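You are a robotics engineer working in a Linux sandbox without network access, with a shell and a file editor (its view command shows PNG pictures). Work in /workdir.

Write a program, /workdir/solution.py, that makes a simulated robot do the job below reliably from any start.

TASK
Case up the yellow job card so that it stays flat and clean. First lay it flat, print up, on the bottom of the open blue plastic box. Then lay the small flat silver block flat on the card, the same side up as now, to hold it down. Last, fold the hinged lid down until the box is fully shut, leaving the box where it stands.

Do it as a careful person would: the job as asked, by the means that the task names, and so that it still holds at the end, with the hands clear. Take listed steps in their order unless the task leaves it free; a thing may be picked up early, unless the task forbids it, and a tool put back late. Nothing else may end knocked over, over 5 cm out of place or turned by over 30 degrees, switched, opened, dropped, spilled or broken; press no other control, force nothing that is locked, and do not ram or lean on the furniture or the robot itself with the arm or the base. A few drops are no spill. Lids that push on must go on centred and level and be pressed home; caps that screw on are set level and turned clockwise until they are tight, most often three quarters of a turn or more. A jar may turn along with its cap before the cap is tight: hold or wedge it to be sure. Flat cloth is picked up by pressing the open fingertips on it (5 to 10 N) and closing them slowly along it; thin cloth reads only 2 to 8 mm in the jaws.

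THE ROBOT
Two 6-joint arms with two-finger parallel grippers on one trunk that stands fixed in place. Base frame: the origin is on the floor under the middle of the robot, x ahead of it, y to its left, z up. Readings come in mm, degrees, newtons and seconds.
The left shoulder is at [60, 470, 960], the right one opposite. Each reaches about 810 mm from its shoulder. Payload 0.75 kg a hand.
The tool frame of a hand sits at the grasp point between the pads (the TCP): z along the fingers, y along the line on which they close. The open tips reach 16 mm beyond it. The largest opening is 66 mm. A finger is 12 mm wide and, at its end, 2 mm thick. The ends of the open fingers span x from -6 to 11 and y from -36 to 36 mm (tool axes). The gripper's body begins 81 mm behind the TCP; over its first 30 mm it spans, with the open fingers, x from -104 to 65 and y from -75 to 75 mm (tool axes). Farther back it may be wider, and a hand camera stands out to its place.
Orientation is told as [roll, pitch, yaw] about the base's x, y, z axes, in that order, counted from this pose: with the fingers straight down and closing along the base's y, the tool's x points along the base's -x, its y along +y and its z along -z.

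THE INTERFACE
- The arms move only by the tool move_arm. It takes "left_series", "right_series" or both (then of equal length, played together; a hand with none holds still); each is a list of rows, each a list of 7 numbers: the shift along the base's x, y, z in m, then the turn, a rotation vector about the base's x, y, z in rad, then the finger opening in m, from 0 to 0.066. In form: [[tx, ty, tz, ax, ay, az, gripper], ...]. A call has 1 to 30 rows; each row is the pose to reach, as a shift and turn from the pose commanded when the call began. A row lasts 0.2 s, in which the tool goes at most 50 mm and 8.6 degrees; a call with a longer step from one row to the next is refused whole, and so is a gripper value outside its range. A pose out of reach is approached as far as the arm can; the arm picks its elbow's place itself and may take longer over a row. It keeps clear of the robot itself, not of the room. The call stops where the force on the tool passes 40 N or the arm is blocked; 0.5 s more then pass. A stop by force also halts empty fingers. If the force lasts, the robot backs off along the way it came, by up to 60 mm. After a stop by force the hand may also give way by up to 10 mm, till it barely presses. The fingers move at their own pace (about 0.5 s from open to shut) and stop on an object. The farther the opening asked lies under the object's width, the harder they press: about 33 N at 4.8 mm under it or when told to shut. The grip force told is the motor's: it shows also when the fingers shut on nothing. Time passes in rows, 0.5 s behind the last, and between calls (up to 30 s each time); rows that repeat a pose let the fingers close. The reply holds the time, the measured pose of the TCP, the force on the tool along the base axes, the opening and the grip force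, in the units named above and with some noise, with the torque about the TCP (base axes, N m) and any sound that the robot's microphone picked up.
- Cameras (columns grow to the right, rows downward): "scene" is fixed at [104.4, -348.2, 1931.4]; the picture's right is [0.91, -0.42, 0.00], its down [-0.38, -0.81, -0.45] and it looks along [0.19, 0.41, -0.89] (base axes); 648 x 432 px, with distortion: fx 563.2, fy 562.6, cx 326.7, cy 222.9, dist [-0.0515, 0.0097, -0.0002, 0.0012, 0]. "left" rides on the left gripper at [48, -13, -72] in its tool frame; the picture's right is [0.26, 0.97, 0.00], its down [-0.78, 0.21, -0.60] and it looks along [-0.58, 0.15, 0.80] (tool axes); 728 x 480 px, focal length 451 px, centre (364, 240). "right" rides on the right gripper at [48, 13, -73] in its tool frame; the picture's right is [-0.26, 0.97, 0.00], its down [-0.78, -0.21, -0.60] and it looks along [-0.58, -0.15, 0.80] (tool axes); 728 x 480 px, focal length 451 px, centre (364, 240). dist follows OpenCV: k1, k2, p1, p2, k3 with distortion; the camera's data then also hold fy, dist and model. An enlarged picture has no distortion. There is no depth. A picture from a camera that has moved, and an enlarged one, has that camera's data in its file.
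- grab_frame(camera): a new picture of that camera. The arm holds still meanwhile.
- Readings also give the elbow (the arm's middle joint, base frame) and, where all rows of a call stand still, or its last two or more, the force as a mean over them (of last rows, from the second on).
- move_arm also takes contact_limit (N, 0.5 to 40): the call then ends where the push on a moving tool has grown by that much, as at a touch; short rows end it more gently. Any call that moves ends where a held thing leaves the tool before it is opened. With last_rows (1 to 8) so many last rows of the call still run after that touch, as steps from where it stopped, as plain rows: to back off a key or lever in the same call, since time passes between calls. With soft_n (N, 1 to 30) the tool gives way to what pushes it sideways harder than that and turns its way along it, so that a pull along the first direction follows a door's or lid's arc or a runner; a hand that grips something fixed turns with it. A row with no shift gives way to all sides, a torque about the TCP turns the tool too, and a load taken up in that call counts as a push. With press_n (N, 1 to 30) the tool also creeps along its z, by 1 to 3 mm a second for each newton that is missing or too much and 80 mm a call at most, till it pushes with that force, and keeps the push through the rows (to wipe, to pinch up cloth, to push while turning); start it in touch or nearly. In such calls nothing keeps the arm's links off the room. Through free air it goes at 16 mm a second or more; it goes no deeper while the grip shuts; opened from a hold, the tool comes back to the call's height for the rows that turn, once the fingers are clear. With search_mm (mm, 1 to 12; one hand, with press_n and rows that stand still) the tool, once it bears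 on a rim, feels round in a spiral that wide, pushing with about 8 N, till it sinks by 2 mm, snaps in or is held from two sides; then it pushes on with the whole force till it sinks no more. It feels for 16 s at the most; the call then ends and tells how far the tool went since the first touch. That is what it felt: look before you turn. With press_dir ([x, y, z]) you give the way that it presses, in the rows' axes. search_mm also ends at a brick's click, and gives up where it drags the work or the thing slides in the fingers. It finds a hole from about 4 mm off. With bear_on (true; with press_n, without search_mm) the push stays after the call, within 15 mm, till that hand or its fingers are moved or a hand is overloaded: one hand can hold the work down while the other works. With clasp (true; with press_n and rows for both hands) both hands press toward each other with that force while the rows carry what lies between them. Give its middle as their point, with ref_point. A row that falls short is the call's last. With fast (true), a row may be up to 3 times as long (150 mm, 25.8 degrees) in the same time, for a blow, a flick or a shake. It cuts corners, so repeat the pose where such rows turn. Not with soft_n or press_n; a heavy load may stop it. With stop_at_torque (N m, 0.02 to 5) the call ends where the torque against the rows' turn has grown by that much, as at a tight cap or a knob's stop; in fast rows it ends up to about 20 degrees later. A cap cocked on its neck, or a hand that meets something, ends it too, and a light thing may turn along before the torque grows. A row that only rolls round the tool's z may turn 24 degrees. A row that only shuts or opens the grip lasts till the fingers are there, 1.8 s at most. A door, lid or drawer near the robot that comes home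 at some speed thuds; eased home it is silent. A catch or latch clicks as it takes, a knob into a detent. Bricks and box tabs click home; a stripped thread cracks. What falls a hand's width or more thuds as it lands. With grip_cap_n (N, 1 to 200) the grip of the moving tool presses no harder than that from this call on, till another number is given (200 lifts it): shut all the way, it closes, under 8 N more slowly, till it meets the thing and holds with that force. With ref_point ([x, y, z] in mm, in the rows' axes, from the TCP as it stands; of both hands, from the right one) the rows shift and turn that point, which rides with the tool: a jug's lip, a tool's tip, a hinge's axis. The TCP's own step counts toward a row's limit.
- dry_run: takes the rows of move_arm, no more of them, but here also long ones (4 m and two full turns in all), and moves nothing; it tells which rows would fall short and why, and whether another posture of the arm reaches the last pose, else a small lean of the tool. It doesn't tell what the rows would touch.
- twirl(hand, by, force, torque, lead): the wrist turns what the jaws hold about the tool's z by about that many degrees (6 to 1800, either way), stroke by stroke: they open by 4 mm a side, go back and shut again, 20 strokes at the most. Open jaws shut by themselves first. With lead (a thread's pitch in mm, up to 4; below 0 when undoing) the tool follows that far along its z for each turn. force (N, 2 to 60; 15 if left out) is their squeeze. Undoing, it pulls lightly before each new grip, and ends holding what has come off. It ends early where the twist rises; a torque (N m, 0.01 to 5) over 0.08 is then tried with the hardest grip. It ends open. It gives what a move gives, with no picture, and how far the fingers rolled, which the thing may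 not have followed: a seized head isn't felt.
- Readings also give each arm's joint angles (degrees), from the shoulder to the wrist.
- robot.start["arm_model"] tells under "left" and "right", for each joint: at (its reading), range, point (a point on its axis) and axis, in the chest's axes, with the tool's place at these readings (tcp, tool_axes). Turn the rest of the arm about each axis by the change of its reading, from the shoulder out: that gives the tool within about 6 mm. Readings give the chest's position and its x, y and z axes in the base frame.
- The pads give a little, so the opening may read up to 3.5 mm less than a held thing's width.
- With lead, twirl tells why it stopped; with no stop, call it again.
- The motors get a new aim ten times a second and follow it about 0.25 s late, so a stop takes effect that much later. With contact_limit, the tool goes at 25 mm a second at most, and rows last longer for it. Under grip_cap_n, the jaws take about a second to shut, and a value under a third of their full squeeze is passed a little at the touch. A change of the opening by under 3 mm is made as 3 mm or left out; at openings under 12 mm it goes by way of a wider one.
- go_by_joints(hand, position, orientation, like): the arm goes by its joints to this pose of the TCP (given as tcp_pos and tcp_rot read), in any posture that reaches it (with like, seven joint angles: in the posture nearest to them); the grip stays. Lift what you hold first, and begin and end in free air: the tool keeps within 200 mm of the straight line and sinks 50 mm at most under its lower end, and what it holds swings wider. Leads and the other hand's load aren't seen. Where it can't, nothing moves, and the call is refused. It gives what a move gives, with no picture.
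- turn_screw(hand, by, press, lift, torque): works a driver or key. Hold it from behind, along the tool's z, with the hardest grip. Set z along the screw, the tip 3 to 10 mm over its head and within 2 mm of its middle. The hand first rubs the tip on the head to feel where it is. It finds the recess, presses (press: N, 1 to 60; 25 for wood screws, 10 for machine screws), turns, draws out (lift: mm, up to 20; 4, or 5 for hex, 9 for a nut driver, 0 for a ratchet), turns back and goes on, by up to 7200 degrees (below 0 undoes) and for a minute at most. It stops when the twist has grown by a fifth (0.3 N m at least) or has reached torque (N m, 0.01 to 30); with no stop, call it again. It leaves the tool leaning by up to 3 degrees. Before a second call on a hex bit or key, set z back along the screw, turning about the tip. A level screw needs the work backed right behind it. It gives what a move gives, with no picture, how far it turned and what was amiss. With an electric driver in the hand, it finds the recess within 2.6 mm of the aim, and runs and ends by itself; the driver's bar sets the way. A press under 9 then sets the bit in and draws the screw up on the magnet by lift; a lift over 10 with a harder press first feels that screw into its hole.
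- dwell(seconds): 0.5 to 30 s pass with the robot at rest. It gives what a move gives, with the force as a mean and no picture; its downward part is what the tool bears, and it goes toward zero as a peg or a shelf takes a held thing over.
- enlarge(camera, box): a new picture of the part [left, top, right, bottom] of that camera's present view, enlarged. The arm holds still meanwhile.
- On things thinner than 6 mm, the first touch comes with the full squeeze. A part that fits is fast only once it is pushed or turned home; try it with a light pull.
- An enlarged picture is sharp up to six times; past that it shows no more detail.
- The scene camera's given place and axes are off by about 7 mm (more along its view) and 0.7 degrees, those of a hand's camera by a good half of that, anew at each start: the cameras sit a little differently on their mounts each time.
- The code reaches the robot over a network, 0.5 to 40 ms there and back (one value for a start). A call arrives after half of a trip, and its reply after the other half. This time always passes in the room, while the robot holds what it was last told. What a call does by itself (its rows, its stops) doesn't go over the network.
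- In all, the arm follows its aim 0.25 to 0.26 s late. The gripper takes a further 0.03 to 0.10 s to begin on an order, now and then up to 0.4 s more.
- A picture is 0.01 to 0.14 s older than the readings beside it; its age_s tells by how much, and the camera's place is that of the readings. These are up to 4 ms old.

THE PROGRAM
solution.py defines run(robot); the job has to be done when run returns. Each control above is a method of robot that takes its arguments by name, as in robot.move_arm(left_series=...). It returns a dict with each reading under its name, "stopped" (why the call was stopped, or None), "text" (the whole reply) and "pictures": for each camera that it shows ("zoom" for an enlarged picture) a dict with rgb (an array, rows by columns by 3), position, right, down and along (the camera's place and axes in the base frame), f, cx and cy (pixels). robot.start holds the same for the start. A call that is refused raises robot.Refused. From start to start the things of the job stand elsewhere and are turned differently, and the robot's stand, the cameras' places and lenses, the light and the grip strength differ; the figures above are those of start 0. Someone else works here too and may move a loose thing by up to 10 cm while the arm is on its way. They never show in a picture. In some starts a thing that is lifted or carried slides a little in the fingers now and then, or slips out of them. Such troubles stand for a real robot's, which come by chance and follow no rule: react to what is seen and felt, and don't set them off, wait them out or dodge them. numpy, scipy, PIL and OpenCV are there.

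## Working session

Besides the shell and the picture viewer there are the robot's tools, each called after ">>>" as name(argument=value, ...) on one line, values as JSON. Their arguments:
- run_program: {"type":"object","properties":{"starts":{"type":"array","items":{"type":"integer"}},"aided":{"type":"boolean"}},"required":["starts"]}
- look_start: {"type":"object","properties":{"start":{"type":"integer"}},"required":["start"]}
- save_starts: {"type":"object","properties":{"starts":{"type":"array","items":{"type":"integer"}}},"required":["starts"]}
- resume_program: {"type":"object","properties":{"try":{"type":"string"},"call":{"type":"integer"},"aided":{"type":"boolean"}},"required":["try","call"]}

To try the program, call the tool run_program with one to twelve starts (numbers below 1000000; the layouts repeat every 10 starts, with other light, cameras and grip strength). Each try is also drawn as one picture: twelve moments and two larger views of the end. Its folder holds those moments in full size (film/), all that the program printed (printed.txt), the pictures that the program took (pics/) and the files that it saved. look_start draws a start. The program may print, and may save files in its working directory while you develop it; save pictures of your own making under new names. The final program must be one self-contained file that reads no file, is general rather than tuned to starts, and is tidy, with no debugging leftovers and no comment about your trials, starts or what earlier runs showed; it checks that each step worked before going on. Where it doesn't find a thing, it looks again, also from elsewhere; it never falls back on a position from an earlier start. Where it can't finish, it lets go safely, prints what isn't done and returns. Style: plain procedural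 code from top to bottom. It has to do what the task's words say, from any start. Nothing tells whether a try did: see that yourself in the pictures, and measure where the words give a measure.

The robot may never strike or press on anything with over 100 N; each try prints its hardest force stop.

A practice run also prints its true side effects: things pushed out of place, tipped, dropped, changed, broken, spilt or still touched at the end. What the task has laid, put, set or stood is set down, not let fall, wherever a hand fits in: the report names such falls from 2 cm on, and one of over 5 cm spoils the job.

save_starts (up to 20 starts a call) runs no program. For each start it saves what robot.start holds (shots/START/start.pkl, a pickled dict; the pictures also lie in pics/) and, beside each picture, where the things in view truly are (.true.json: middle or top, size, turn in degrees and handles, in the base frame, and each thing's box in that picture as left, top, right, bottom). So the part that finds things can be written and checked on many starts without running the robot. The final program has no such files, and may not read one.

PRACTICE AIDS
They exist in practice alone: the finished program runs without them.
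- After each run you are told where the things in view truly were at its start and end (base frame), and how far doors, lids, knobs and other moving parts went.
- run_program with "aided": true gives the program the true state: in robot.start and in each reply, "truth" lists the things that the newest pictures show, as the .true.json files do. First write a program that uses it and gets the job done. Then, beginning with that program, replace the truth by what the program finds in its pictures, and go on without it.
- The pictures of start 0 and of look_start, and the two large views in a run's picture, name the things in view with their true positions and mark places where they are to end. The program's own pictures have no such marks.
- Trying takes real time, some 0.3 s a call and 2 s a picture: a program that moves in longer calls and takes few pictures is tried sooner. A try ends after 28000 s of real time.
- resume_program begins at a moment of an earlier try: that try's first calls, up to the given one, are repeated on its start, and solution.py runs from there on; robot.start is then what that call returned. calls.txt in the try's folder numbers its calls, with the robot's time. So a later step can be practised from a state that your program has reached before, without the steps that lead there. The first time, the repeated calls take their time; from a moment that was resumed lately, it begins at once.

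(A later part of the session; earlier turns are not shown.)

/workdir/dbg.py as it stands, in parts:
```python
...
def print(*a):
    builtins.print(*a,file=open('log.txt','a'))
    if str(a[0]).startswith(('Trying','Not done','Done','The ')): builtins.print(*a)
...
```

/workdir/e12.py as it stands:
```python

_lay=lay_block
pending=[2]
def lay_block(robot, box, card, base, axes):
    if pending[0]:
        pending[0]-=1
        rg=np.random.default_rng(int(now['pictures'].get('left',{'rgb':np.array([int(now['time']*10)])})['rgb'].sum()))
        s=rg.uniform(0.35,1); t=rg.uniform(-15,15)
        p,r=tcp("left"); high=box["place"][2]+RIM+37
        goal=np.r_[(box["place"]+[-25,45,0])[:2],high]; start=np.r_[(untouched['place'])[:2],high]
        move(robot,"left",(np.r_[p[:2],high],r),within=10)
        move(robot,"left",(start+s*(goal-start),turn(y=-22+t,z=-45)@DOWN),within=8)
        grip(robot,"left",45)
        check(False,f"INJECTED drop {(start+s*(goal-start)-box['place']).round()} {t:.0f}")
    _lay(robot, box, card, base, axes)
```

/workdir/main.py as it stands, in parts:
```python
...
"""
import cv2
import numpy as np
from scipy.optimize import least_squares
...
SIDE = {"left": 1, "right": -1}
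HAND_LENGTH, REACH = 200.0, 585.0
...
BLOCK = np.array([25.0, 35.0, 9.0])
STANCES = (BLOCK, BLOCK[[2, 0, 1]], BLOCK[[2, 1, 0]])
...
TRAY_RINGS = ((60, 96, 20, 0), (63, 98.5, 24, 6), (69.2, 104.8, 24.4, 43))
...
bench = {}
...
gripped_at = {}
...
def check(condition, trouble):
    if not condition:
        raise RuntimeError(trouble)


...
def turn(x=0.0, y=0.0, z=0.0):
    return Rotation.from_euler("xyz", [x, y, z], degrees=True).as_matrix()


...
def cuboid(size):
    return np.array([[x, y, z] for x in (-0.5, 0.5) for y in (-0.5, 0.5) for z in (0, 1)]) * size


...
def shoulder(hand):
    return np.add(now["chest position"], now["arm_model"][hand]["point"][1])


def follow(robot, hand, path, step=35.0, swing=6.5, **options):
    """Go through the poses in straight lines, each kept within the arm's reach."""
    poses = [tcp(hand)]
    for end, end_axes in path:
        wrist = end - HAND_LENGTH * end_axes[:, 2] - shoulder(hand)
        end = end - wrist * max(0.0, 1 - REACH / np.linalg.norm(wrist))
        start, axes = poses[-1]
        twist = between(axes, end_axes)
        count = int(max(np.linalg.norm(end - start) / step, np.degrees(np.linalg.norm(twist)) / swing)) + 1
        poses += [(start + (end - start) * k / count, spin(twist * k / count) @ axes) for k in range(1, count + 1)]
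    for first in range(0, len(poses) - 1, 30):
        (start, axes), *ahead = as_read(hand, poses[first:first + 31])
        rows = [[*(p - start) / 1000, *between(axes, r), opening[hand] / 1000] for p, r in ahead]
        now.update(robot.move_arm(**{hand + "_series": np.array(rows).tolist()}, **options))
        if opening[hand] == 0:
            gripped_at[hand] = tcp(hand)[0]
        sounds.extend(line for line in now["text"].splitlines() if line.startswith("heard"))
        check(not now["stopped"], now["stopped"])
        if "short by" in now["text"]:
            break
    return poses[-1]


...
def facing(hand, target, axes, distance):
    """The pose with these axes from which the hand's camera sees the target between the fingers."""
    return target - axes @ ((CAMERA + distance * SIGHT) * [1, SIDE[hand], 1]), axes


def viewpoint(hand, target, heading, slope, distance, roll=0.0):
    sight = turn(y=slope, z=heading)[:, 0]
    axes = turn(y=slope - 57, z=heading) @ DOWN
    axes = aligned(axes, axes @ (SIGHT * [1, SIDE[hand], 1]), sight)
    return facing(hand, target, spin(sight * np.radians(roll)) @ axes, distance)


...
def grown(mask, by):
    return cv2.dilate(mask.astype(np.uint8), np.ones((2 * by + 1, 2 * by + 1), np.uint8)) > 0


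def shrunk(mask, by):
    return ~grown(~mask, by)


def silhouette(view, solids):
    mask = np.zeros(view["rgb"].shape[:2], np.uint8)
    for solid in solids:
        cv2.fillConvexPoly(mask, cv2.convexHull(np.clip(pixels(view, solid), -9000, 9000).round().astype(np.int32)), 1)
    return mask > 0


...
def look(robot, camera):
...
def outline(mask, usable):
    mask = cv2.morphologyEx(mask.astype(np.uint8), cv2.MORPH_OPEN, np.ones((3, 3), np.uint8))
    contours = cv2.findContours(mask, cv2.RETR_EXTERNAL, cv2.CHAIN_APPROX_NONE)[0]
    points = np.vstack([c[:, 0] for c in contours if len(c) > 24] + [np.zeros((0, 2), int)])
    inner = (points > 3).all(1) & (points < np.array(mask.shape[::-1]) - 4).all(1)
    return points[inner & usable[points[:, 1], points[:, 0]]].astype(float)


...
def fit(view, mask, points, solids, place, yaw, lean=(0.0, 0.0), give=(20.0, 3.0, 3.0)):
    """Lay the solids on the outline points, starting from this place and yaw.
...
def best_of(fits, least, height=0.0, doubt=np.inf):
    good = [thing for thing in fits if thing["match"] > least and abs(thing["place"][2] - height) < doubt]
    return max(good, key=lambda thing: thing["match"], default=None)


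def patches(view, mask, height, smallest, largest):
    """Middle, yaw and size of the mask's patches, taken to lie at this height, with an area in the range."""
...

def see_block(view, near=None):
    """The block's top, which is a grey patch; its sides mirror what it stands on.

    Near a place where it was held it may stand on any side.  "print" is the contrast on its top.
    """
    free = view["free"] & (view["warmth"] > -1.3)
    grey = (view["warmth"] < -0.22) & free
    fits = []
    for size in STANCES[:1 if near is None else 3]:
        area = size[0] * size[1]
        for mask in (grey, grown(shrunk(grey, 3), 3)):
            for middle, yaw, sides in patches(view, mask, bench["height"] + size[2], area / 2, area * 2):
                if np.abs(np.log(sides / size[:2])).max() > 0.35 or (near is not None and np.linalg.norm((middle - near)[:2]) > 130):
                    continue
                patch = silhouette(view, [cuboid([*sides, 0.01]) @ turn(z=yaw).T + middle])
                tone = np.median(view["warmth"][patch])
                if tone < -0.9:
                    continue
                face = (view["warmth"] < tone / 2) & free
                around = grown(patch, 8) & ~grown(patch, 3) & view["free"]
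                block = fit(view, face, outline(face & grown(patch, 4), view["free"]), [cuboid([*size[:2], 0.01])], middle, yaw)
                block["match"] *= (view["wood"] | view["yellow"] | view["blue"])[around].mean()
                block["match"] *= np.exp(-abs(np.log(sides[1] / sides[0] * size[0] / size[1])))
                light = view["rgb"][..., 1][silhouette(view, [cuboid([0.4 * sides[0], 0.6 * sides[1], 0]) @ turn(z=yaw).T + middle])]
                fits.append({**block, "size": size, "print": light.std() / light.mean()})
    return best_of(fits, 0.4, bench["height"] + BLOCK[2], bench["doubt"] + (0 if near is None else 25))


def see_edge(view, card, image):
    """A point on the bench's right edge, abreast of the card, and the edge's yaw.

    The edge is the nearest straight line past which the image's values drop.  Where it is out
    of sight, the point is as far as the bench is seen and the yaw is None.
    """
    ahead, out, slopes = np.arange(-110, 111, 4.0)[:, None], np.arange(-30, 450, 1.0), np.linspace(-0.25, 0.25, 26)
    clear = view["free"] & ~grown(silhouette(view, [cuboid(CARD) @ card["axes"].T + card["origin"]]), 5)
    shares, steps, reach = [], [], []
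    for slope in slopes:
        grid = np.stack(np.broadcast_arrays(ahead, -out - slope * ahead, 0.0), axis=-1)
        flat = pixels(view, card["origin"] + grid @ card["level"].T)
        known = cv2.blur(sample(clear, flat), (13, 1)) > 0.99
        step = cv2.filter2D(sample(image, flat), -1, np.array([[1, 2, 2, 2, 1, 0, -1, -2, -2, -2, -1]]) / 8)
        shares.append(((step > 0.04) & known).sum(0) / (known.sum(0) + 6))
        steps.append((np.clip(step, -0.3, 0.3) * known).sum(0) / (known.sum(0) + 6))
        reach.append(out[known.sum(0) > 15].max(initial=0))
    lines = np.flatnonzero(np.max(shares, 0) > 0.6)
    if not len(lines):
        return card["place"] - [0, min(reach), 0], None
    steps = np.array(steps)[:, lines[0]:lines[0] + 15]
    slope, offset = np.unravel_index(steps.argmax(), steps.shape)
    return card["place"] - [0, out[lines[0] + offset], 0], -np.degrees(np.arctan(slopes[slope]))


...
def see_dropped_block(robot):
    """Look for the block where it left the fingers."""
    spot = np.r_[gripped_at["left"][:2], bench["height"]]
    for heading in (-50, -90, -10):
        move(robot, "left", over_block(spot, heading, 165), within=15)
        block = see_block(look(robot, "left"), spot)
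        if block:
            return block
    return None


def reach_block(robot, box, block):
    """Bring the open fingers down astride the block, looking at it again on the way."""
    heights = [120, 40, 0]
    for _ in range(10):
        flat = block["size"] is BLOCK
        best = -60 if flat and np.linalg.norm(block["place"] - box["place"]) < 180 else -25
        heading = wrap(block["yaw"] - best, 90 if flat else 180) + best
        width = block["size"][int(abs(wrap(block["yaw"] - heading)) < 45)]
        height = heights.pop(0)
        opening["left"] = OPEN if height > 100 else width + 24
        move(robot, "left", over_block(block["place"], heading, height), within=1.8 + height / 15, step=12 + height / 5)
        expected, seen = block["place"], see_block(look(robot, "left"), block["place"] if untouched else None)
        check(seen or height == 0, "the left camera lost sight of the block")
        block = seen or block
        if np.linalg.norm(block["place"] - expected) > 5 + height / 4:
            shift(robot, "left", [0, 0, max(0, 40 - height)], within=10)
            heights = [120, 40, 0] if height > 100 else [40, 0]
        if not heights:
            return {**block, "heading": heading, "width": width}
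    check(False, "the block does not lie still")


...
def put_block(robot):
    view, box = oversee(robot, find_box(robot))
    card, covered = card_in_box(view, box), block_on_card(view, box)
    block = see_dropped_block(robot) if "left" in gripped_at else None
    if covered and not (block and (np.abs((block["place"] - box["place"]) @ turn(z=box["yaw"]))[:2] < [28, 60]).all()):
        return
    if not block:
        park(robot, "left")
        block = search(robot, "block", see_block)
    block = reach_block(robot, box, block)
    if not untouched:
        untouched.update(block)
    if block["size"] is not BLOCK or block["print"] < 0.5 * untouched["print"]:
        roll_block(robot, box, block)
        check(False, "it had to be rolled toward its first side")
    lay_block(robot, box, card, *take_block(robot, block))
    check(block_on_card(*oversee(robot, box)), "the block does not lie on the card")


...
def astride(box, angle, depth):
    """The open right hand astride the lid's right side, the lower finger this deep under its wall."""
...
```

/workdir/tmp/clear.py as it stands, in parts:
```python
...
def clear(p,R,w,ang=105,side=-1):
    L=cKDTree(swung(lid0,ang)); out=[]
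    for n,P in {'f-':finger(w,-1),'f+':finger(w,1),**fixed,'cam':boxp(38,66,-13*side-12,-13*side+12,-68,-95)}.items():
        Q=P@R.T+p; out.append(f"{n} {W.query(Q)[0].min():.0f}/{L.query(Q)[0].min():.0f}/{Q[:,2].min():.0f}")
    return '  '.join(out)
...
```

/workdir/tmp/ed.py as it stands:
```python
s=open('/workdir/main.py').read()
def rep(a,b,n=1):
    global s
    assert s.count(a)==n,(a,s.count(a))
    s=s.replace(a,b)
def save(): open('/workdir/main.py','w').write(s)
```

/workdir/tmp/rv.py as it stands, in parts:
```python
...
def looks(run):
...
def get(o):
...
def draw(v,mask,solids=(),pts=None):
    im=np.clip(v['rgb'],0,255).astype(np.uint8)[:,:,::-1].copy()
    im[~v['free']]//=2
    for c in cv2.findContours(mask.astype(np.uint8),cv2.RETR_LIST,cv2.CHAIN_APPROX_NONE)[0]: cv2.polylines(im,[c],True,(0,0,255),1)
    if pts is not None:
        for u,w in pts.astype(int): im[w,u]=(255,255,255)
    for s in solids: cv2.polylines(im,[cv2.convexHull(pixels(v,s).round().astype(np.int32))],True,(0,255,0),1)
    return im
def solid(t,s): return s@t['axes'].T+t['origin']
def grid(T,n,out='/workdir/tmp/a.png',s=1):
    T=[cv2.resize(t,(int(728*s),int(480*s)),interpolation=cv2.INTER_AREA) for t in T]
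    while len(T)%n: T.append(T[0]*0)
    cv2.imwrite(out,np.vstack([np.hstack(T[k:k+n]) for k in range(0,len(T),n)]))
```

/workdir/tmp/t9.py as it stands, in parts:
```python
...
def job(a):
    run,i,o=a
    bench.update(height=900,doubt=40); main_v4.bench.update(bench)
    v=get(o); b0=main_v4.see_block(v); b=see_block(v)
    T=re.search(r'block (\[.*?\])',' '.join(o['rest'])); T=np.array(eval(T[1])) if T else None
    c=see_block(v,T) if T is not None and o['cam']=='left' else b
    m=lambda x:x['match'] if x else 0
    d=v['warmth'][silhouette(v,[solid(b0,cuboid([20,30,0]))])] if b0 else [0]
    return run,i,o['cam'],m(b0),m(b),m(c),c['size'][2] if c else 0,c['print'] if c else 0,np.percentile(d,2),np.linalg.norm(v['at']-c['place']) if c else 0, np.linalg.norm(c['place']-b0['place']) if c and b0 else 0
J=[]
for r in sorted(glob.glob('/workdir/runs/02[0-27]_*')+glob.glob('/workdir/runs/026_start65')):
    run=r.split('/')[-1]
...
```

View /workdir/tmp/a.png

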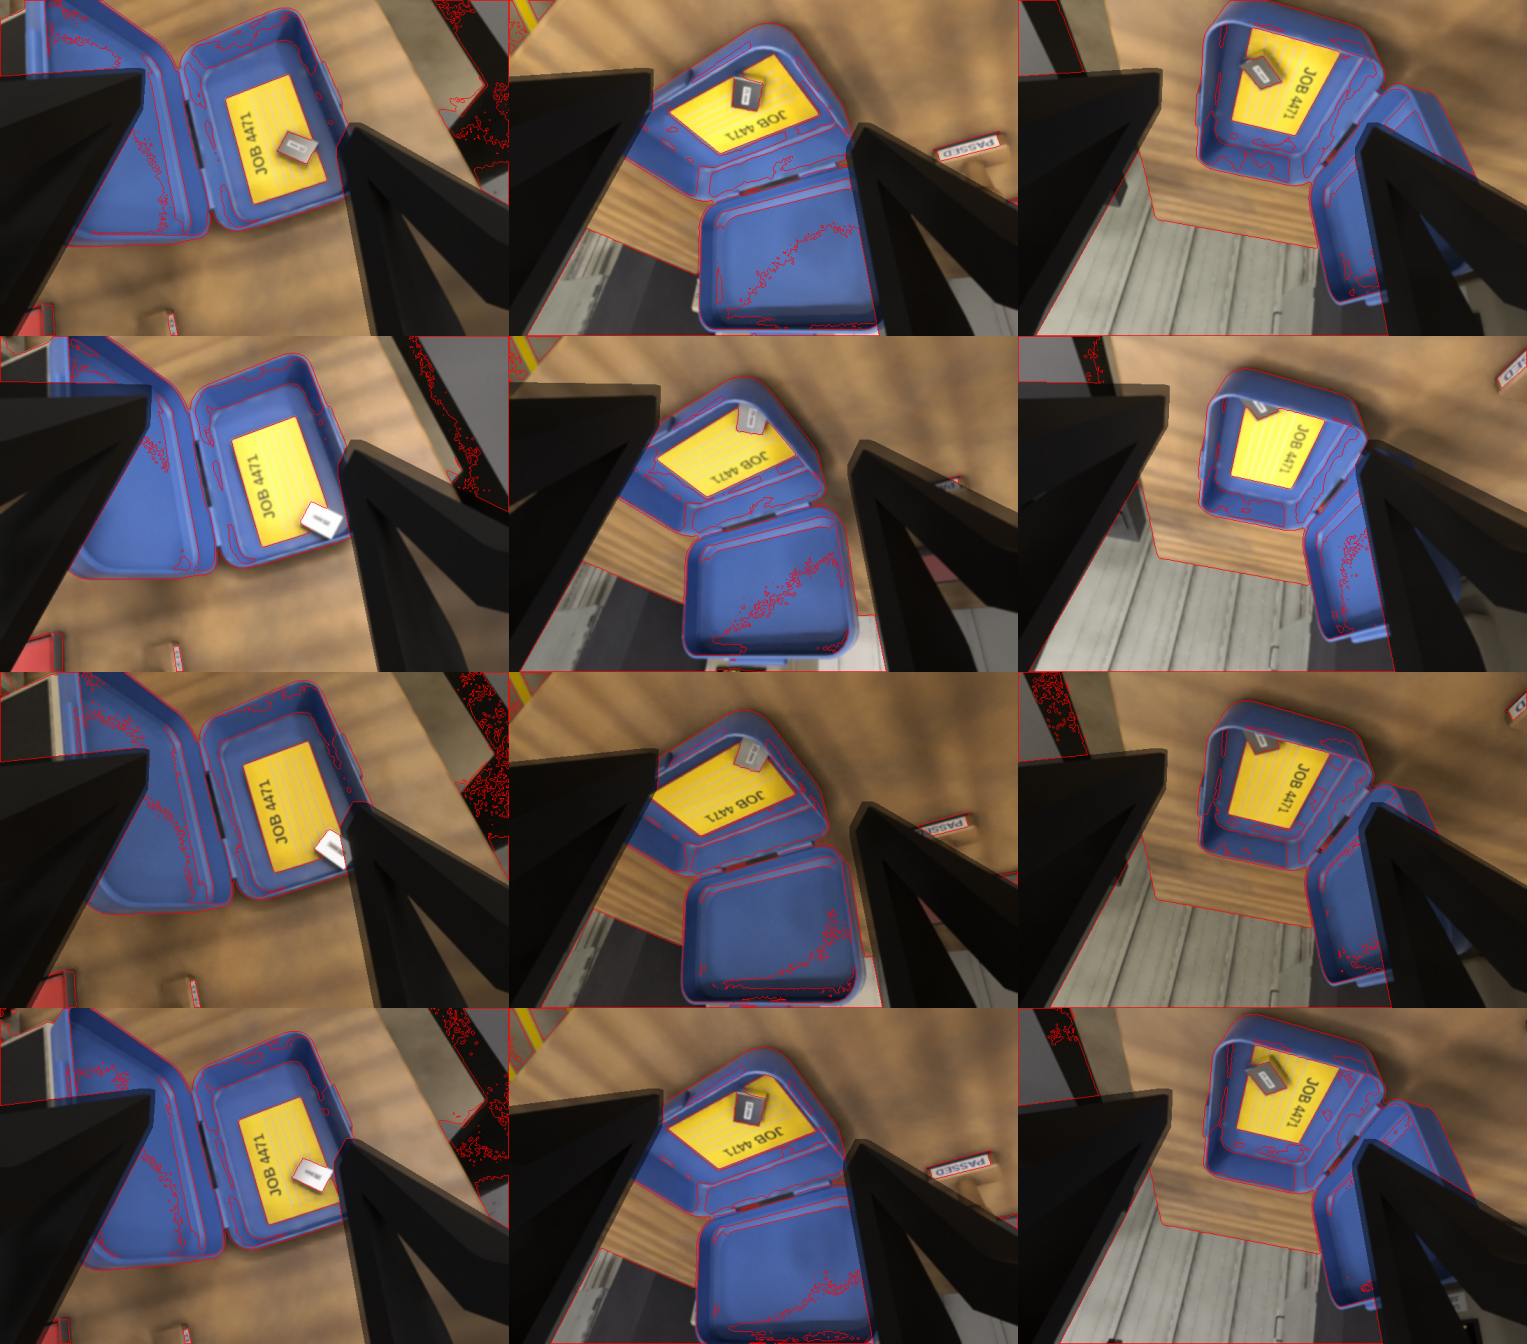

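```bash
cd /workdir && python3 - <<'E'
exec(open('tmp/ed.py').read())
a=s.index('def see_block('); b=s.index('def see_edge(')
s=s[:a]+'''def see_block(view, near=None):
    """The block's top, which is a grey patch, bluer where it mirrors the box; its sides mirror what it stands on.

    Near a place where it was held it may stand on any side.  "print" is the contrast on its top.
    """
    centre, radius, stances = (shoulder("left"), 700, [BLOCK]) if near is None else (near, 130, STANCES)
    fits = []
    for size, bluest, trim in itertools.product(stances, (-0.9, -1.3), (0, 3)):
        free, area = view["free"] & (view["warmth"] > bluest), size[0] * size[1]
        grey = grown(shrunk((view["warmth"] < -0.22) & free, trim), trim)
        for middle, yaw, sides in patches(view, grey, bench["height"] + size[2], area / 2, area * 2):
            if np.abs(np.log(sides / size[:2])).max() > 0.35 or np.linalg.norm((middle - centre)[:2]) > radius:
                continue
            patch, label = (silhouette(view, [cuboid(np.r_[sides * share, 0]) @ turn(z=yaw).T + middle])
                            for share in (np.ones(2), np.array([0.4, 0.6])))
            tone, light = np.median(view["warmth"][patch]), view["rgb"][..., 1][label]
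            if tone < -0.9:
                continue
            face = (view["warmth"] < tone / 2) & free
            around = grown(patch, 8) & ~grown(patch, 3) & view["free"]
            block = fit(view, face, outline(face & grown(patch, 4), view["free"]), [cuboid([*size[:2], 0.01])], middle, yaw)
            block["match"] *= (view["wood"] | view["yellow"] | view["blue"])[around].mean()
            block["match"] *= np.exp(-abs(np.log(sides[1] / sides[0] * size[0] / size[1])))
            fits.append({**block, "size": size, "print": light.std() / light.mean()})
    return best_of(fits, 0.4, bench["height"] + BLOCK[2], bench["doubt"] + (0 if near is None else 25))


'''+s[b:]
rep('import cv2\n','import itertools\n\nimport cv2\n')
rep('''        end = end - wrist * max(''','''        check(np.linalg.norm(wrist) < REACH + 100, f"the {hand} arm does not reach that far")
        end = end - wrist * max(''')
rep('''    if covered and not (block and (np.abs((block["place"] - box["place"]) @ turn(z=box["yaw"]))[:2] < [28, 60]).all()):
        return
    if not block:
''','''    off_middle = np.abs((block["place"] - box["place"]) @ turn(z=box["yaw"]))[:2] if block else np.inf
    roomy, inside = (np.all(off_middle < limits) for limits in ([28, 60], TRAY_RINGS[-1][:2]))
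    if covered:
        gripped_at.clear()
        if not roomy:
            return
    check(roomy or not inside, "it lies too near the box's wall for the fingers")
    if not block:
''')
save()
E
cd tmp && sed -i "s#glob.glob('/workdir/runs/026_start65')#glob.glob('/workdir/runs/026_start65')+glob.glob('/workdir/runs/031_*')#; s/\[:50\]/[:42]/" t9.py && time python3 t9.py 2>&1 | tail -62 | cut -c1-120
cat > t11.py <<'E'
from rv import *
bench.update(height=900)
for hand in SIDE:
  for ahead,inward in ((380, 220), (380, 420), (480, 250), (380, 40)):
    target = np.r_[shoulder(hand)[:2] + [ahead, -inward * SIDE[hand]], 900]
    p,r=viewpoint(hand, target, -35 * SIDE[hand], 55, 420); print(round(np.linalg.norm(p-200*r[:,2]-shoulder(hand))),end=' ')
for b in ((410,70),(460,20),(410,-30),(410,20)):
  box={'place':np.r_[b,900.],'yaw':0,'level':np.eye(3)}; print('\n',b,end=' ')
  t=box['place']+[32,0,35]
  for hand,side in SIDE.items():
    for heading, slope, roll in ((33, 53, 73), (71, 64, 130), (100, 52, 205)):
      p,r=viewpoint(hand,t,-side*heading,slope,350,-side*roll); print(round(np.linalg.norm(p-200*r[:,2]-shoulder(hand))),end=' ')
  for a in (105,90,60,15):
    for p,r in (astride(box,a,42),facing("right", box['place']+[10+a/3,0,35+a/4], astride(box, a, 0)[1], 290 + a / 3)): print(round(np.linalg.norm(p-200*r[:,2]-shoulder('right'))),end=' ')
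E
python3 t11.py
```

```text
scene 32 
 min [0.54, 0.54, 0.54, 9.0, 0.03, -0.56, 971.49, 0.0] 
 mean [0.75, 0.75, 0.75, 9.0, 0.09, -0.5, 1146.59, 0.04] 
 max [0.86, 0.86, 0.86, 9.0, 0.17, -0.46, 1487.92, 0.72]
left 106 
 min [0.61, 0.71, 0.56, 9.0, 0.07, -0.97, 90.35, 0.0] 
 mean [0.89, 0.9, 0.89, 9.0, 0.14, -0.58, 165.25, 7.38] 
 max [0.95, 0.95, 0.95, 9.0, 0.34, -0.52, 299.91, 236.34]
('026_start65', 35, 'scene') [0.0, 0.0, 0.0, 0.0, 0.0, 0.0, 0.0, 0.0]
('026_start65', 36, 'left') [0.0, 0.0, 0.7, 35.0, 0.04, 0.0, 394.89, 0.0]
('026_start65', 37, 'right') [0.0, 0.0, 0.0, 0.0, 0.0, 0.0, 0.0, 0.0]
('026_start65', 38, 'left') [0.0, 0.0, 0.78, 35.0, 0.01, 0.0, 327.06, 0.0]
('026_start65', 39, 'right') [0.0, 0.0, 0.0, 0.0, 0.0, 0.0, 0.0, 0.0]
('026_start65', 40, 'left') [0.0, 0.0, 0.73, 35.0, 0.01, 0.0, 358.2, 0.0]
('026_start65', 41, 'right') [0.0, 0.0, 0.0, 0.0, 0.0, 0.0, 0.0, 0.0]
('027_start62', 0, 'left') [0.0, 0.83, 0.83, 9.0, 0.27, 0.0, 253.3, 0.0]
('027_start62', 1, 'left') [0.0, 0.72, 0.72, 9.0, 0.21, 0.0, 138.78, 0.0]
('027_start62', 2, 'left') [0.0, 0.9, 0.9, 9.0, 0.39, 0.0, 244.4, 0.0]
('027_start62', 3, 'left') [0.0, 0.57, 0.57, 9.0, 0.33, 0.0, 137.77, 0.0]
('027_start62', 4, 'left') [0.0, 0.88, 0.88, 9.0, 0.28, 0.0, 251.31, 0.0]
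('027_start62', 5, 'left') [0.0, 0.58, 0.58, 9.0, 0.4, 0.0, 140.72, 0.0]
('031_start81', 35, 'left') [0.0, 0.72, 0.72, 9.0, 0.3, 0.0, 294.1, 0.0]
('031_start81', 36, 'left') [0.0, 0.69, 0.69, 9.0, 0.23, 0.0, 307.99, 0.0]
('031_start81', 38, 'left') [0.0, 0.78, 0.78, 9.0, 0.17, 0.0, 232.2, 0.0]
('031_start81', 41, 'left') [0.0, 0.73, 0.73, 9.0, 0.31, 0.0, 295.64, 0.0]
('031_start83', 35, 'left') [0.0, 0.49, 0.49, 9.0, 0.09, 0.0, 295.48, 0.0]
('031_start83', 36, 'left') [0.0, 0.0, 0.43, 25.0, 0.14, 0.0, 255.58, 0.0]
('031_start83', 37, 'left') [0.0, 0.59, 0.59, 9.0, 0.1, 0.0, 297.66, 0.0]
('031_start83', 38, 'scene') [0.0, 0.58, 0.58, 9.0, 0.18, 0.0, 1091.71, 0.0]
('031_start83', 39, 'left') [0.0, 0.0, 0.0, 0.0, 0.0, 0.0, 0.0, 0.0]
('031_start83', 40, 'right') [0.0, 0.0, 0.0, 0.0, 0.0, 0.0, 0.0, 0.0]
('031_start83', 41, 'left') [0.0, 0.58, 0.58, 9.0, 0.06, 0.0, 382.58, 0.0]
('031_start84', 39, 'left') [0.0, 0.0, 0.0, 0.0, 0.0, 0.0, 0.0, 0.0]
('031_start84', 40, 'left') [0.0, 0.63, 0.63, 9.0, 0.11, 0.0, 284.87, 0.0]
('031_start84', 41, 'scene') [0.0, 0.0, 0.0, 0.0, 0.0, 0.0, 0.0, 0.0]
('031_start85', 35, 'left') [0.0, 0.75, 0.75, 9.0, 0.31, 0.0, 292.11, 0.0]
('031_start85', 36, 'left') [0.0, 0.79, 0.79, 9.0, 0.25, 0.0, 309.05, 0.0]
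('031_start85', 38, 'left') [0.0, 0.75, 0.75, 9.0, 0.19, 0.0, 240.99, 0.0]
('031_start85', 41, 'left') [0.0, 0.72, 0.72, 9.0, 0.28, 0.0, 295.79, 0.0]
[0.16, 0.16, 0.18, 0.18, 0.18, 0.18, 0.18, 0.19, 0.19, 0.19, 0.19, 0.19, 0.2, 0.2, 0.2, 0.2, 0.21, 0.21, 0.21, 0.21, 0.2
481 554 543 482 481 554 543 482 
 (410, 70) 432 498 457 504 550 495 531 519 523 503 515 497 487 495 
 (460, 20) 482 549 507 501 563 517 551 541 542 524 531 515 492 492 
 (410, -30) 480 532 480 450 509 464 488 487 479 470 468 459 426 436 
 (410, 20) 454 513 466 475 528 477 507 501 499 484 489 476 455 464 
real	0m17.921s
user	0m33.207s
sys	0m0.863s
```

```bash
cd /workdir/tmp && cat >> t9.py <<'E'
print('----')
for r in R:
    if r[-1]>2 or (r[3]>0 and r[5]<r[3]-.05): print(r[:3],np.round(r[3:],2).tolist())
E
python3 t9.py | sed -n '/----/,$p'
```

```text
----
('031_start81', 37, 'left') [0.63, 0.71, 0.71, 9.0, 0.15, -0.61, 293.1, 172.22]
('031_start82', 41, 'left') [0.77, 0.83, 0.73, 9.0, 0.25, -0.82, 272.01, 236.34]
('031_start84', 38, 'left') [0.61, 0.73, 0.56, 9.0, 0.1, -0.83, 290.04, 210.57]
('031_start85', 37, 'left') [0.7, 0.76, 0.76, 9.0, 0.15, -0.63, 299.91, 162.64]
```

```bash
cd /workdir/tmp && cat > t10.py <<'E'
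from rv import *
import main_v4
bench.update(height=900,doubt=40); main_v4.bench.update(bench)
T=[]
for s,k in ((81,37),(82,41),(84,38),(85,37)):
    o=looks(f'031_start{s}')[k]; v=get(o)
    b=see_block(v); b0=main_v4.see_block(v); print(b['place'],b['match'],b0['place'],b0['match'],o['rest'][0][:110])
    T.append(draw(v,v['blue']&False,[solid(x,cuboid([25,35,0.01])) for x in (b,b0)]))
grid(T,2,s=0.8)
E
python3 t10.py | cut -c1-250
```

```text
[565.5 192.6 920.1] 0.7112429066276008 [562.2 192.9 921.9] 0.6287431132279544    TRUE  card [460.0, 34.0, 905.0] -91.0 t0 | block [439.0, 58.0, 911.0] -45.0 t0 | x lid [572.0, 20.0, 1010.0
[577.9 166.4 898.8] 0.8283626022133628 [568.7 162.5 907. ] 0.7749038548413992    TRUE  card [403.0, -2.0, 905.0] -90.0 t0 | block [376.0, 22.0, 911.0] -42.0 t0 | x lid [522.0, -30.0, 1010.
[598.3 197.2 929.5] 0.729420559258114 [605.5 198.  918.3] 0.60718698676962    TRUE  card [458.0, 34.0, 909.0] -91.0 t4 | block [431.0, 95.0, 910.0] -56.0 t4 | x lid [572.0, 20.0, 1010.0
[437.   67.4 905.3] 0.7558242147414327 [556.3 176.7 922. ] 0.6997769655822532    TRUE  card [458.0, 38.0, 905.0] -90.0 t0 | block [437.0, 68.0, 911.0] -46.0 t0 | x lid [572.0, 20.0, 1010.0
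```

View /workdir/tmp/a.png

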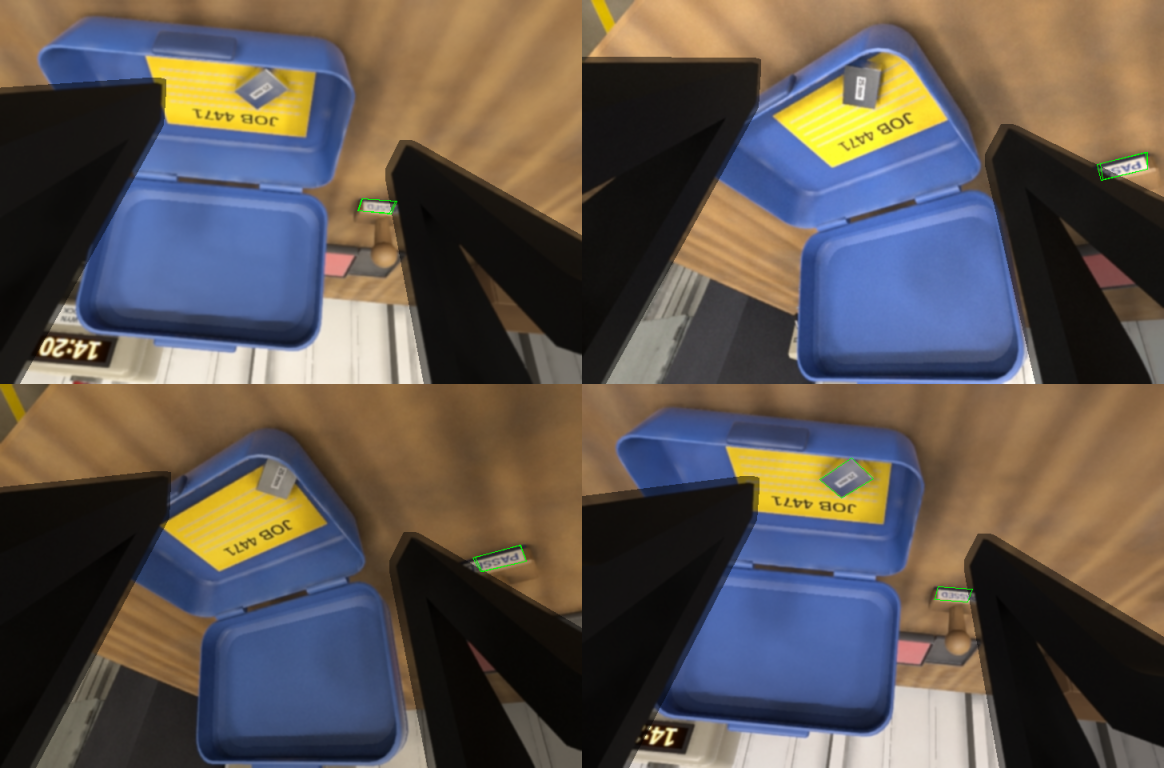

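```bash
cd /workdir && python3 - <<'E'
exec(open('tmp/ed.py').read())
rep('''def see_block(view, near=None):
    """The block's top, which is a grey patch, bluer where it mirrors the box; its sides mirror what it stands on.

    Near a place where it was held it may stand on any side.  "print" is the contrast on its top.
    """
    centre, radius, stances = (shoulder("left"), 700, [BLOCK]) if near is None else (near, 130, STANCES)
''','''def see_block(view, near=None, stances=(BLOCK,)):
    """The block's top, which is a grey patch, bluer where it mirrors the box; its sides mirror what it stands on.

    "size" is the one of the stances in which it is found, and "print" the contrast on its top.
    """
    centre, radius = (shoulder("left"), 700) if near is None else (near, 130)
''')
rep('''            if np.abs(np.log(sides / size[:2])).max() > 0.35 or np.linalg.norm((middle - centre)[:2]) > radius:
''','''            grazing = view["at"][2] - middle[2] < 0.55 * np.linalg.norm(view["at"] - middle)
            if grazing or np.abs(np.log(sides / size[:2])).max() > 0.35 or np.linalg.norm((middle - centre)[:2]) > radius:
''')
rep('''            around = grown(patch, 8) & ~grown(patch, 3) & view["free"]
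''','''            around = grown(patch, 8) & ~grown(patch, 3)
''')
rep('''(view["wood"] | view["yellow"] | view["blue"])[around].mean()''','''((view["wood"] | view["yellow"] | view["blue"]) & view["free"])[around].mean()''')
rep('''bench["doubt"] + (0 if near is None else 25))''','''bench["doubt"] + 12 * (len(stances) - 1))''')
rep('''see_block(look(robot, "left"), spot)''','''see_block(look(robot, "left"), spot, STANCES)''')
rep('''        expected, seen = block["place"], see_block(look(robot, "left"), block["place"] if untouched else None)
''','''        expected = block["place"]
        seen = see_block(look(robot, "left"), expected, STANCES if untouched else [BLOCK])
''')
save()
E
cd tmp && sed -i 's/c=see_block(v,T) if/c=see_block(v,T,STANCES) if/' t9.py && python3 t9.py | cut -c1-120
```

```text
scene 32 
 min [0.54, 0.54, 0.54, 9.0, 0.03, -0.56, 971.49, 0.0] 
 mean [0.75, 0.75, 0.75, 9.0, 0.09, -0.5, 1146.59, 0.04] 
 max [0.86, 0.86, 0.86, 9.0, 0.17, -0.46, 1487.92, 0.72]
left 106 
 min [0.61, 0.56, 0.56, 9.0, 0.07, -0.97, 90.35, 0.0] 
 mean [0.89, 0.89, 0.89, 9.0, 0.14, -0.58, 165.25, 7.38] 
 max [0.95, 0.95, 0.95, 9.0, 0.34, -0.52, 299.91, 236.34]
('026_start65', 35, 'scene') [0.0, 0.0, 0.0, 0.0, 0.0, 0.0, 0.0, 0.0]
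('026_start65', 36, 'left') [0.0, 0.0, 0.7, 35.0, 0.04, 0.0, 394.89, 0.0]
('026_start65', 37, 'right') [0.0, 0.0, 0.0, 0.0, 0.0, 0.0, 0.0, 0.0]
('026_start65', 38, 'left') [0.0, 0.0, 0.78, 35.0, 0.01, 0.0, 327.06, 0.0]
('026_start65', 39, 'right') [0.0, 0.0, 0.0, 0.0, 0.0, 0.0, 0.0, 0.0]
('026_start65', 40, 'left') [0.0, 0.0, 0.65, 35.0, 0.01, 0.0, 358.2, 0.0]
('026_start65', 41, 'right') [0.0, 0.0, 0.0, 0.0, 0.0, 0.0, 0.0, 0.0]
('027_start62', 0, 'left') [0.0, 0.83, 0.83, 9.0, 0.27, 0.0, 253.3, 0.0]
('027_start62', 1, 'left') [0.0, 0.72, 0.72, 9.0, 0.21, 0.0, 138.78, 0.0]
('027_start62', 2, 'left') [0.0, 0.9, 0.9, 9.0, 0.39, 0.0, 244.4, 0.0]
('027_start62', 3, 'left') [0.0, 0.57, 0.57, 9.0, 0.33, 0.0, 137.77, 0.0]
('027_start62', 4, 'left') [0.0, 0.88, 0.88, 9.0, 0.28, 0.0, 251.31, 0.0]
('027_start62', 5, 'left') [0.0, 0.58, 0.58, 9.0, 0.4, 0.0, 140.72, 0.0]
('031_start81', 35, 'left') [0.0, 0.72, 0.72, 9.0, 0.3, 0.0, 294.1, 0.0]
('031_start81', 36, 'left') [0.0, 0.69, 0.69, 9.0, 0.23, 0.0, 307.99, 0.0]
('031_start81', 38, 'left') [0.0, 0.78, 0.78, 9.0, 0.17, 0.0, 232.2, 0.0]
('031_start81', 41, 'left') [0.0, 0.73, 0.73, 9.0, 0.31, 0.0, 295.64, 0.0]
('031_start83', 35, 'left') [0.0, 0.49, 0.49, 9.0, 0.09, 0.0, 295.48, 0.0]
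('031_start83', 36, 'left') [0.0, 0.0, 0.43, 25.0, 0.14, 0.0, 255.58, 0.0]
('031_start83', 37, 'left') [0.0, 0.59, 0.59, 9.0, 0.1, 0.0, 297.66, 0.0]
('031_start83', 38, 'scene') [0.0, 0.58, 0.58, 9.0, 0.18, 0.0, 1091.71, 0.0]
('031_start83', 39, 'left') [0.0, 0.0, 0.0, 0.0, 0.0, 0.0, 0.0, 0.0]
('031_start83', 40, 'right') [0.0, 0.0, 0.0, 0.0, 0.0, 0.0, 0.0, 0.0]
('031_start83', 41, 'left') [0.0, 0.58, 0.58, 9.0, 0.06, 0.0, 382.58, 0.0]
('031_start84', 39, 'left') [0.0, 0.0, 0.0, 0.0, 0.0, 0.0, 0.0, 0.0]
('031_start84', 40, 'left') [0.0, 0.63, 0.63, 9.0, 0.11, 0.0, 284.87, 0.0]
('031_start84', 41, 'scene') [0.0, 0.0, 0.0, 0.0, 0.0, 0.0, 0.0, 0.0]
('031_start85', 35, 'left') [0.0, 0.75, 0.75, 9.0, 0.31, 0.0, 292.11, 0.0]
('031_start85', 36, 'left') [0.0, 0.79, 0.79, 9.0, 0.25, 0.0, 309.05, 0.0]
('031_start85', 38, 'left') [0.0, 0.75, 0.75, 9.0, 0.19, 0.0, 240.99, 0.0]
('031_start85', 41, 'left') [0.0, 0.72, 0.72, 9.0, 0.28, 0.0, 295.79, 0.0]
[0.16, 0.16, 0.18, 0.18, 0.18, 0.18, 0.18, 0.19, 0.19, 0.19, 0.19, 0.19, 0.2, 0.2, 0.2, 0.2, 0.21, 0.21, 0.21, 0.21, 0.2
----
('031_start81', 37, 'left') [0.63, 0.71, 0.71, 9.0, 0.15, -0.61, 293.1, 172.22]
('031_start82', 41, 'left') [0.77, 0.73, 0.73, 9.0, 0.25, -0.82, 272.01, 236.34]
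('031_start84', 38, 'left') [0.61, 0.56, 0.56, 9.0, 0.1, -0.83, 290.04, 210.57]
('031_start85', 37, 'left') [0.7, 0.76, 0.76, 9.0, 0.15, -0.63, 299.91, 162.64]
```

```bash
cd /workdir && sed -i 's/^pending=\[2\]/pending=[1]/; s/s=rg.uniform(0.35,1)/s=rg.choice([.5,.6,1,1.1,1.2])/' e12.py && cat main.py dbg.py e12.py > solution.py && cp main.py main_v5.py
```

```text
(no output)
```

>>> run_program(starts=[86,87,88,89], aided=true)

```text
start 86: the program crashed; ended at 126 s after 107 calls; force stops 0; side effects: none; picture: runs/032_start86/film.png
truly, at the start (base frame, mm): job card middle [440.0, -220.0, 901.0], turned -90.0 degrees; lunch box top [460.0, 20.0, 904.0], turned -90.0 degrees; gauge block middle [420.0, 230.0, 904.0], turned 0.0 degrees; lunch box lid middle [572.0, 20.0, 1010.0], turned to 105.0 degrees (shut 0.0, open 105.0); lunch box middle [460.0, 20.0, 921.0], turned -90.0 degrees; rubber stamp middle [620.0, 200.0, 939.0], turned -90.0 degrees
truly, at the end (base frame, mm): job card middle [460.0, 34.0, 905.0], turned -92.0 degrees; lunch box top [460.0, 20.0, 904.0], turned -90.0 degrees; lunch box lid middle [572.0, 20.0, 1010.0], turned to 105.0 degrees (shut 0.0, open 105.0); lunch box middle [460.0, 20.0, 922.0], turned -90.0 degrees; rubber stamp middle [620.0, 200.0, 939.0], turned -90.0 degrees; stamps drawer middle [496.0, 50.0, 764.0], slid to 0.0 (shut 0.0, open 368.0); ink pad middle [800.0, 200.0, 908.0], turned 0.0 degrees
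truly, parts that move: lunch box lid turns from 0 (shut) to 105 (open) degrees: 105 at the start, 105 to 105 on the way, 105 at the end; stamps drawer slides from 0 (shut) to 368 (open) mm: 0 at the start, 0 to 0 on the way, 0 at the end; job clock mode dial turns from 0 (shut) to 70 (open) degrees: -0 at the start, -0 to -0 on the way, -0 at the end; job clock punch button slides from 0 (shut) to 5 (open) mm: -0 at the start, -0 to -0 on the way, -0 at the end
Traceback (most recent call last):
  File "solution.py", line 949, in run
    step(robot)
    ~~~~^^^^^^^
  File "solution.py", line 825, in put_block
    roomy, inside = (np.all(off_middle < limits) for limits in ([28, 60], TRAY_RINGS[-1][:2]))
    ^^^^^^^^^^^^^
  File "solution.py", line 825, in <genexpr>
    roomy, inside = (np.all(off_middle < limits) for limits in ([28, 60], TRAY_RINGS[-1][:2]))
                            ^^^^^^^^^^^^^^^^^^^
TypeError: '<' not supported between instances of 'float' and 'list'

start 87: the program crashed; ended at 121 s after 100 calls; force stops 0; side effects: none; picture: runs/032_start87/film.png
truly, at the start (base frame, mm): job card middle [440.0, -220.0, 901.0], turned -90.0 degrees; lunch box top [460.0, 20.0, 904.0], turned -90.0 degrees; gauge block middle [420.0, 230.0, 904.0], turned 0.0 degrees; lunch box lid middle [572.0, 20.0, 1010.0], turned to 105.0 degrees (shut 0.0, open 105.0); lunch box middle [460.0, 20.0, 921.0], turned -90.0 degrees
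truly, at the end (base frame, mm): job card middle [459.0, 35.0, 905.0], turned -90.0 degrees; lunch box top [460.0, 20.0, 904.0], turned -90.0 degrees; gauge block middle [420.0, 230.0, 904.0], turned 0.0 degrees; lunch box lid middle [572.0, 20.0, 1010.0], turned to 105.0 degrees (shut 0.0, open 105.0); lunch box middle [460.0, 20.0, 922.0], turned -90.0 degrees; rubber stamp middle [620.0, 200.0, 939.0], turned -90.0 degrees; stamps drawer middle [496.0, 50.0, 764.0], slid to 0.0 (shut 0.0, open 368.0); ink pad middle [800.0, 200.0, 908.0], turned 0.0 degrees; parts carton middle [460.0, 520.0, 935.0], turned -88.0 degrees
truly, parts that move: lunch box lid turns from 0 (shut) to 105 (open) degrees: 105 at the start, 105 to 105 on the way, 105 at the end; stamps drawer slides from 0 (shut) to 368 (open) mm: 0 at the start, 0 to 0 on the way, 0 at the end; job clock punch button slides from 0 (shut) to 5 (open) mm: -0 at the start, -0 to -0 on the way, -0 at the end; job clock mode dial turns from 0 (shut) to 70 (open) degrees: -0 at the start, -0 to -0 on the way, -0 at the end
Traceback (most recent call last):
  File "solution.py", line 949, in run
    step(robot)
    ~~~~^^^^^^^
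  File "solution.py", line 825, in put_block
    roomy, inside = (np.all(off_middle < limits) for limits in ([28, 60], TRAY_RINGS[-1][:2]))
    ^^^^^^^^^^^^^
  File "solution.py", line 825, in <genexpr>
    roomy, inside = (np.all(off_middle < limits) for limits in ([28, 60], TRAY_RINGS[-1][:2]))
                            ^^^^^^^^^^^^^^^^^^^
TypeError: '<' not supported between instances of 'float' and 'list'

start 88: the program crashed; ended at 113 s after 97 calls; force stops 0; side effects: none; picture: runs/032_start88/film.png
truly, at the start (base frame, mm): job card middle [440.0, -220.0, 901.0], turned -90.0 degrees; lunch box top [460.0, 20.0, 904.0], turned -90.0 degrees; gauge block middle [420.0, 230.0, 904.0], turned 0.0 degrees; lunch box lid middle [572.0, 20.0, 1010.0], turned to 105.0 degrees (shut 0.0, open 105.0); lunch box middle [460.0, 20.0, 921.0], turned -90.0 degrees
truly, at the end (base frame, mm): job card middle [458.0, 33.0, 905.0], turned -90.0 degrees; lunch box top [460.0, 20.0, 904.0], turned -90.0 degrees; gauge block middle [420.0, 230.0, 904.0], turned 0.0 degrees; lunch box lid middle [572.0, 20.0, 1010.0], turned to 105.0 degrees (shut 0.0, open 105.0); lunch box middle [460.0, 20.0, 922.0], turned -90.0 degrees; rubber stamp middle [620.0, 200.0, 939.0], turned -90.0 degrees; stamps drawer middle [496.0, 50.0, 764.0], slid to 0.0 (shut 0.0, open 368.0); ink pad middle [800.0, 200.0, 908.0], turned 0.0 degrees; parts carton middle [460.0, 520.0, 935.0], turned -88.0 degrees
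truly, parts that move: lunch box lid turns from 0 (shut) to 105 (open) degrees: 105 at the start, 105 to 105 on the way, 105 at the end; stamps drawer slides from 0 (shut) to 368 (open) mm: 0 at the start, 0 to 0 on the way, 0 at the end; job clock mode dial turns from 0 (shut) to 70 (open) degrees: -0 at the start, -0 to -0 on the way, -0 at the end; job clock punch button slides from 0 (shut) to 5 (open) mm: -0 at the start, -0 to -0 on the way, -0 at the end
Traceback (most recent call last):
  File "solution.py", line 949, in run
    step(robot)
    ~~~~^^^^^^^
  File "solution.py", line 825, in put_block
    roomy, inside = (np.all(off_middle < limits) for limits in ([28, 60], TRAY_RINGS[-1][:2]))
    ^^^^^^^^^^^^^
  File "solution.py", line 825, in <genexpr>
    roomy, inside = (np.all(off_middle < limits) for limits in ([28, 60], TRAY_RINGS[-1][:2]))
                            ^^^^^^^^^^^^^^^^^^^
TypeError: '<' not supported between instances of 'float' and 'list'

start 89: the program crashed; ended at 113 s after 97 calls; force stops 0; side effects: none; picture: runs/032_start89/film.png
truly, at the start (base frame, mm): job card middle [390.0, -220.0, 901.0], turned -90.0 degrees; lunch box top [410.0, 20.0, 904.0], turned -90.0 degrees; gauge block middle [370.0, 230.0, 904.0], turned 0.0 degrees; lunch box lid middle [522.0, 20.0, 1010.0], turned to 105.0 degrees (shut 0.0, open 105.0); lunch box middle [410.0, 20.0, 921.0], turned -90.0 degrees; rubber stamp middle [570.0, 200.0, 939.0], turned -90.0 degrees
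truly, at the end (base frame, mm): job card middle [408.0, 36.0, 905.0], turned -91.0 degrees; lunch box top [410.0, 20.0, 904.0], turned -90.0 degrees; gauge block middle [370.0, 230.0, 904.0], turned 0.0 degrees; lunch box lid middle [522.0, 20.0, 1010.0], turned to 105.0 degrees (shut 0.0, open 105.0); lunch box middle [410.0, 20.0, 922.0], turned -90.0 degrees; rubber stamp middle [570.0, 200.0, 939.0], turned -90.0 degrees; stamps drawer middle [446.0, 50.0, 764.0], slid to 0.0 (shut 0.0, open 368.0); ink pad middle [750.0, 200.0, 908.0], turned 0.0 degrees; parts carton middle [410.0, 520.0, 935.0], turned -88.0 degrees
truly, parts that move: lunch box lid turns from 0 (shut) to 105 (open) degrees: 105 at the start, 105 to 105 on the way, 105 at the end; stamps drawer slides from 0 (shut) to 368 (open) mm: 0 at the start, 0 to 0 on the way, 0 at the end; job clock punch button slides from 0 (shut) to 5 (open) mm: -0 at the start, -0 to -0 on the way, -0 at the end; job clock mode dial turns from 0 (shut) to 70 (open) degrees: -0 at the start, -0 to -0 on the way, -0 at the end
Traceback (most recent call last):
  File "solution.py", line 949, in run
    step(robot)
    ~~~~^^^^^^^
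  File "solution.py", line 825, in put_block
    roomy, inside = (np.all(off_middle < limits) for limits in ([28, 60], TRAY_RINGS[-1][:2]))
    ^^^^^^^^^^^^^
  File "solution.py", line 825, in <genexpr>
    roomy, inside = (np.all(off_middle < limits) for limits in ([28, 60], TRAY_RINGS[-1][:2]))
                            ^^^^^^^^^^^^^^^^^^^
TypeError: '<' not supported between instances of 'float' and 'list'
```

```bash
cd /workdir && sed -i 's/(np.all(off_middle < limits) for limits/(np.less(off_middle, limits).all() for limits/' main.py && cp main.py main_v5.py && cat main.py dbg.py e12.py > solution.py
```

```text
(no output)
```

>>> run_program(starts=[86], aided=true)

```text
start 86: the program ran to its end; ended at 237 s after 190 calls; force stops 0; side effects: none; picture: runs/033_start86/film.png
truly, at the start (base frame, mm): job card middle [440.0, -220.0, 901.0], turned -90.0 degrees; lunch box top [460.0, 20.0, 904.0], turned -90.0 degrees; gauge block middle [420.0, 230.0, 904.0], turned 0.0 degrees; lunch box lid middle [572.0, 20.0, 1010.0], turned to 105.0 degrees (shut 0.0, open 105.0); lunch box middle [460.0, 20.0, 921.0], turned -90.0 degrees; rubber stamp middle [620.0, 200.0, 939.0], turned -90.0 degrees
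truly, at the end (base frame, mm): job card middle [465.0, 33.0, 905.0], turned -91.0 degrees; lunch box top [466.0, 17.0, 904.0], turned -90.0 degrees; gauge block middle [468.0, 31.0, 911.0], turned -47.0 degrees; lunch box lid middle [463.0, 17.0, 967.0], turned to -0.0 degrees (shut 0.0, open 105.0); parts carton middle [460.0, 520.0, 935.0], turned -88.0 degrees
truly, parts that move: lunch box lid turns from 0 (shut) to 105 (open) degrees: 105 at the start, -0 to 105 on the way, -0 at the end; stamps drawer slides from 0 (shut) to 368 (open) mm: 0 at the start, 0 to 0 on the way, 0 at the end; job clock mode dial turns from 0 (shut) to 70 (open) degrees: -0 at the start, -0 to -0 on the way, -0 at the end; job clock punch button slides from 0 (shut) to 5 (open) mm: -0 at the start, -0 to -0 on the way, -0 at the end
Trying to lay the block on the card: INJECTED drop [-34. 129.  80.] 3
Done: the card lies under the block in the shut box.
```

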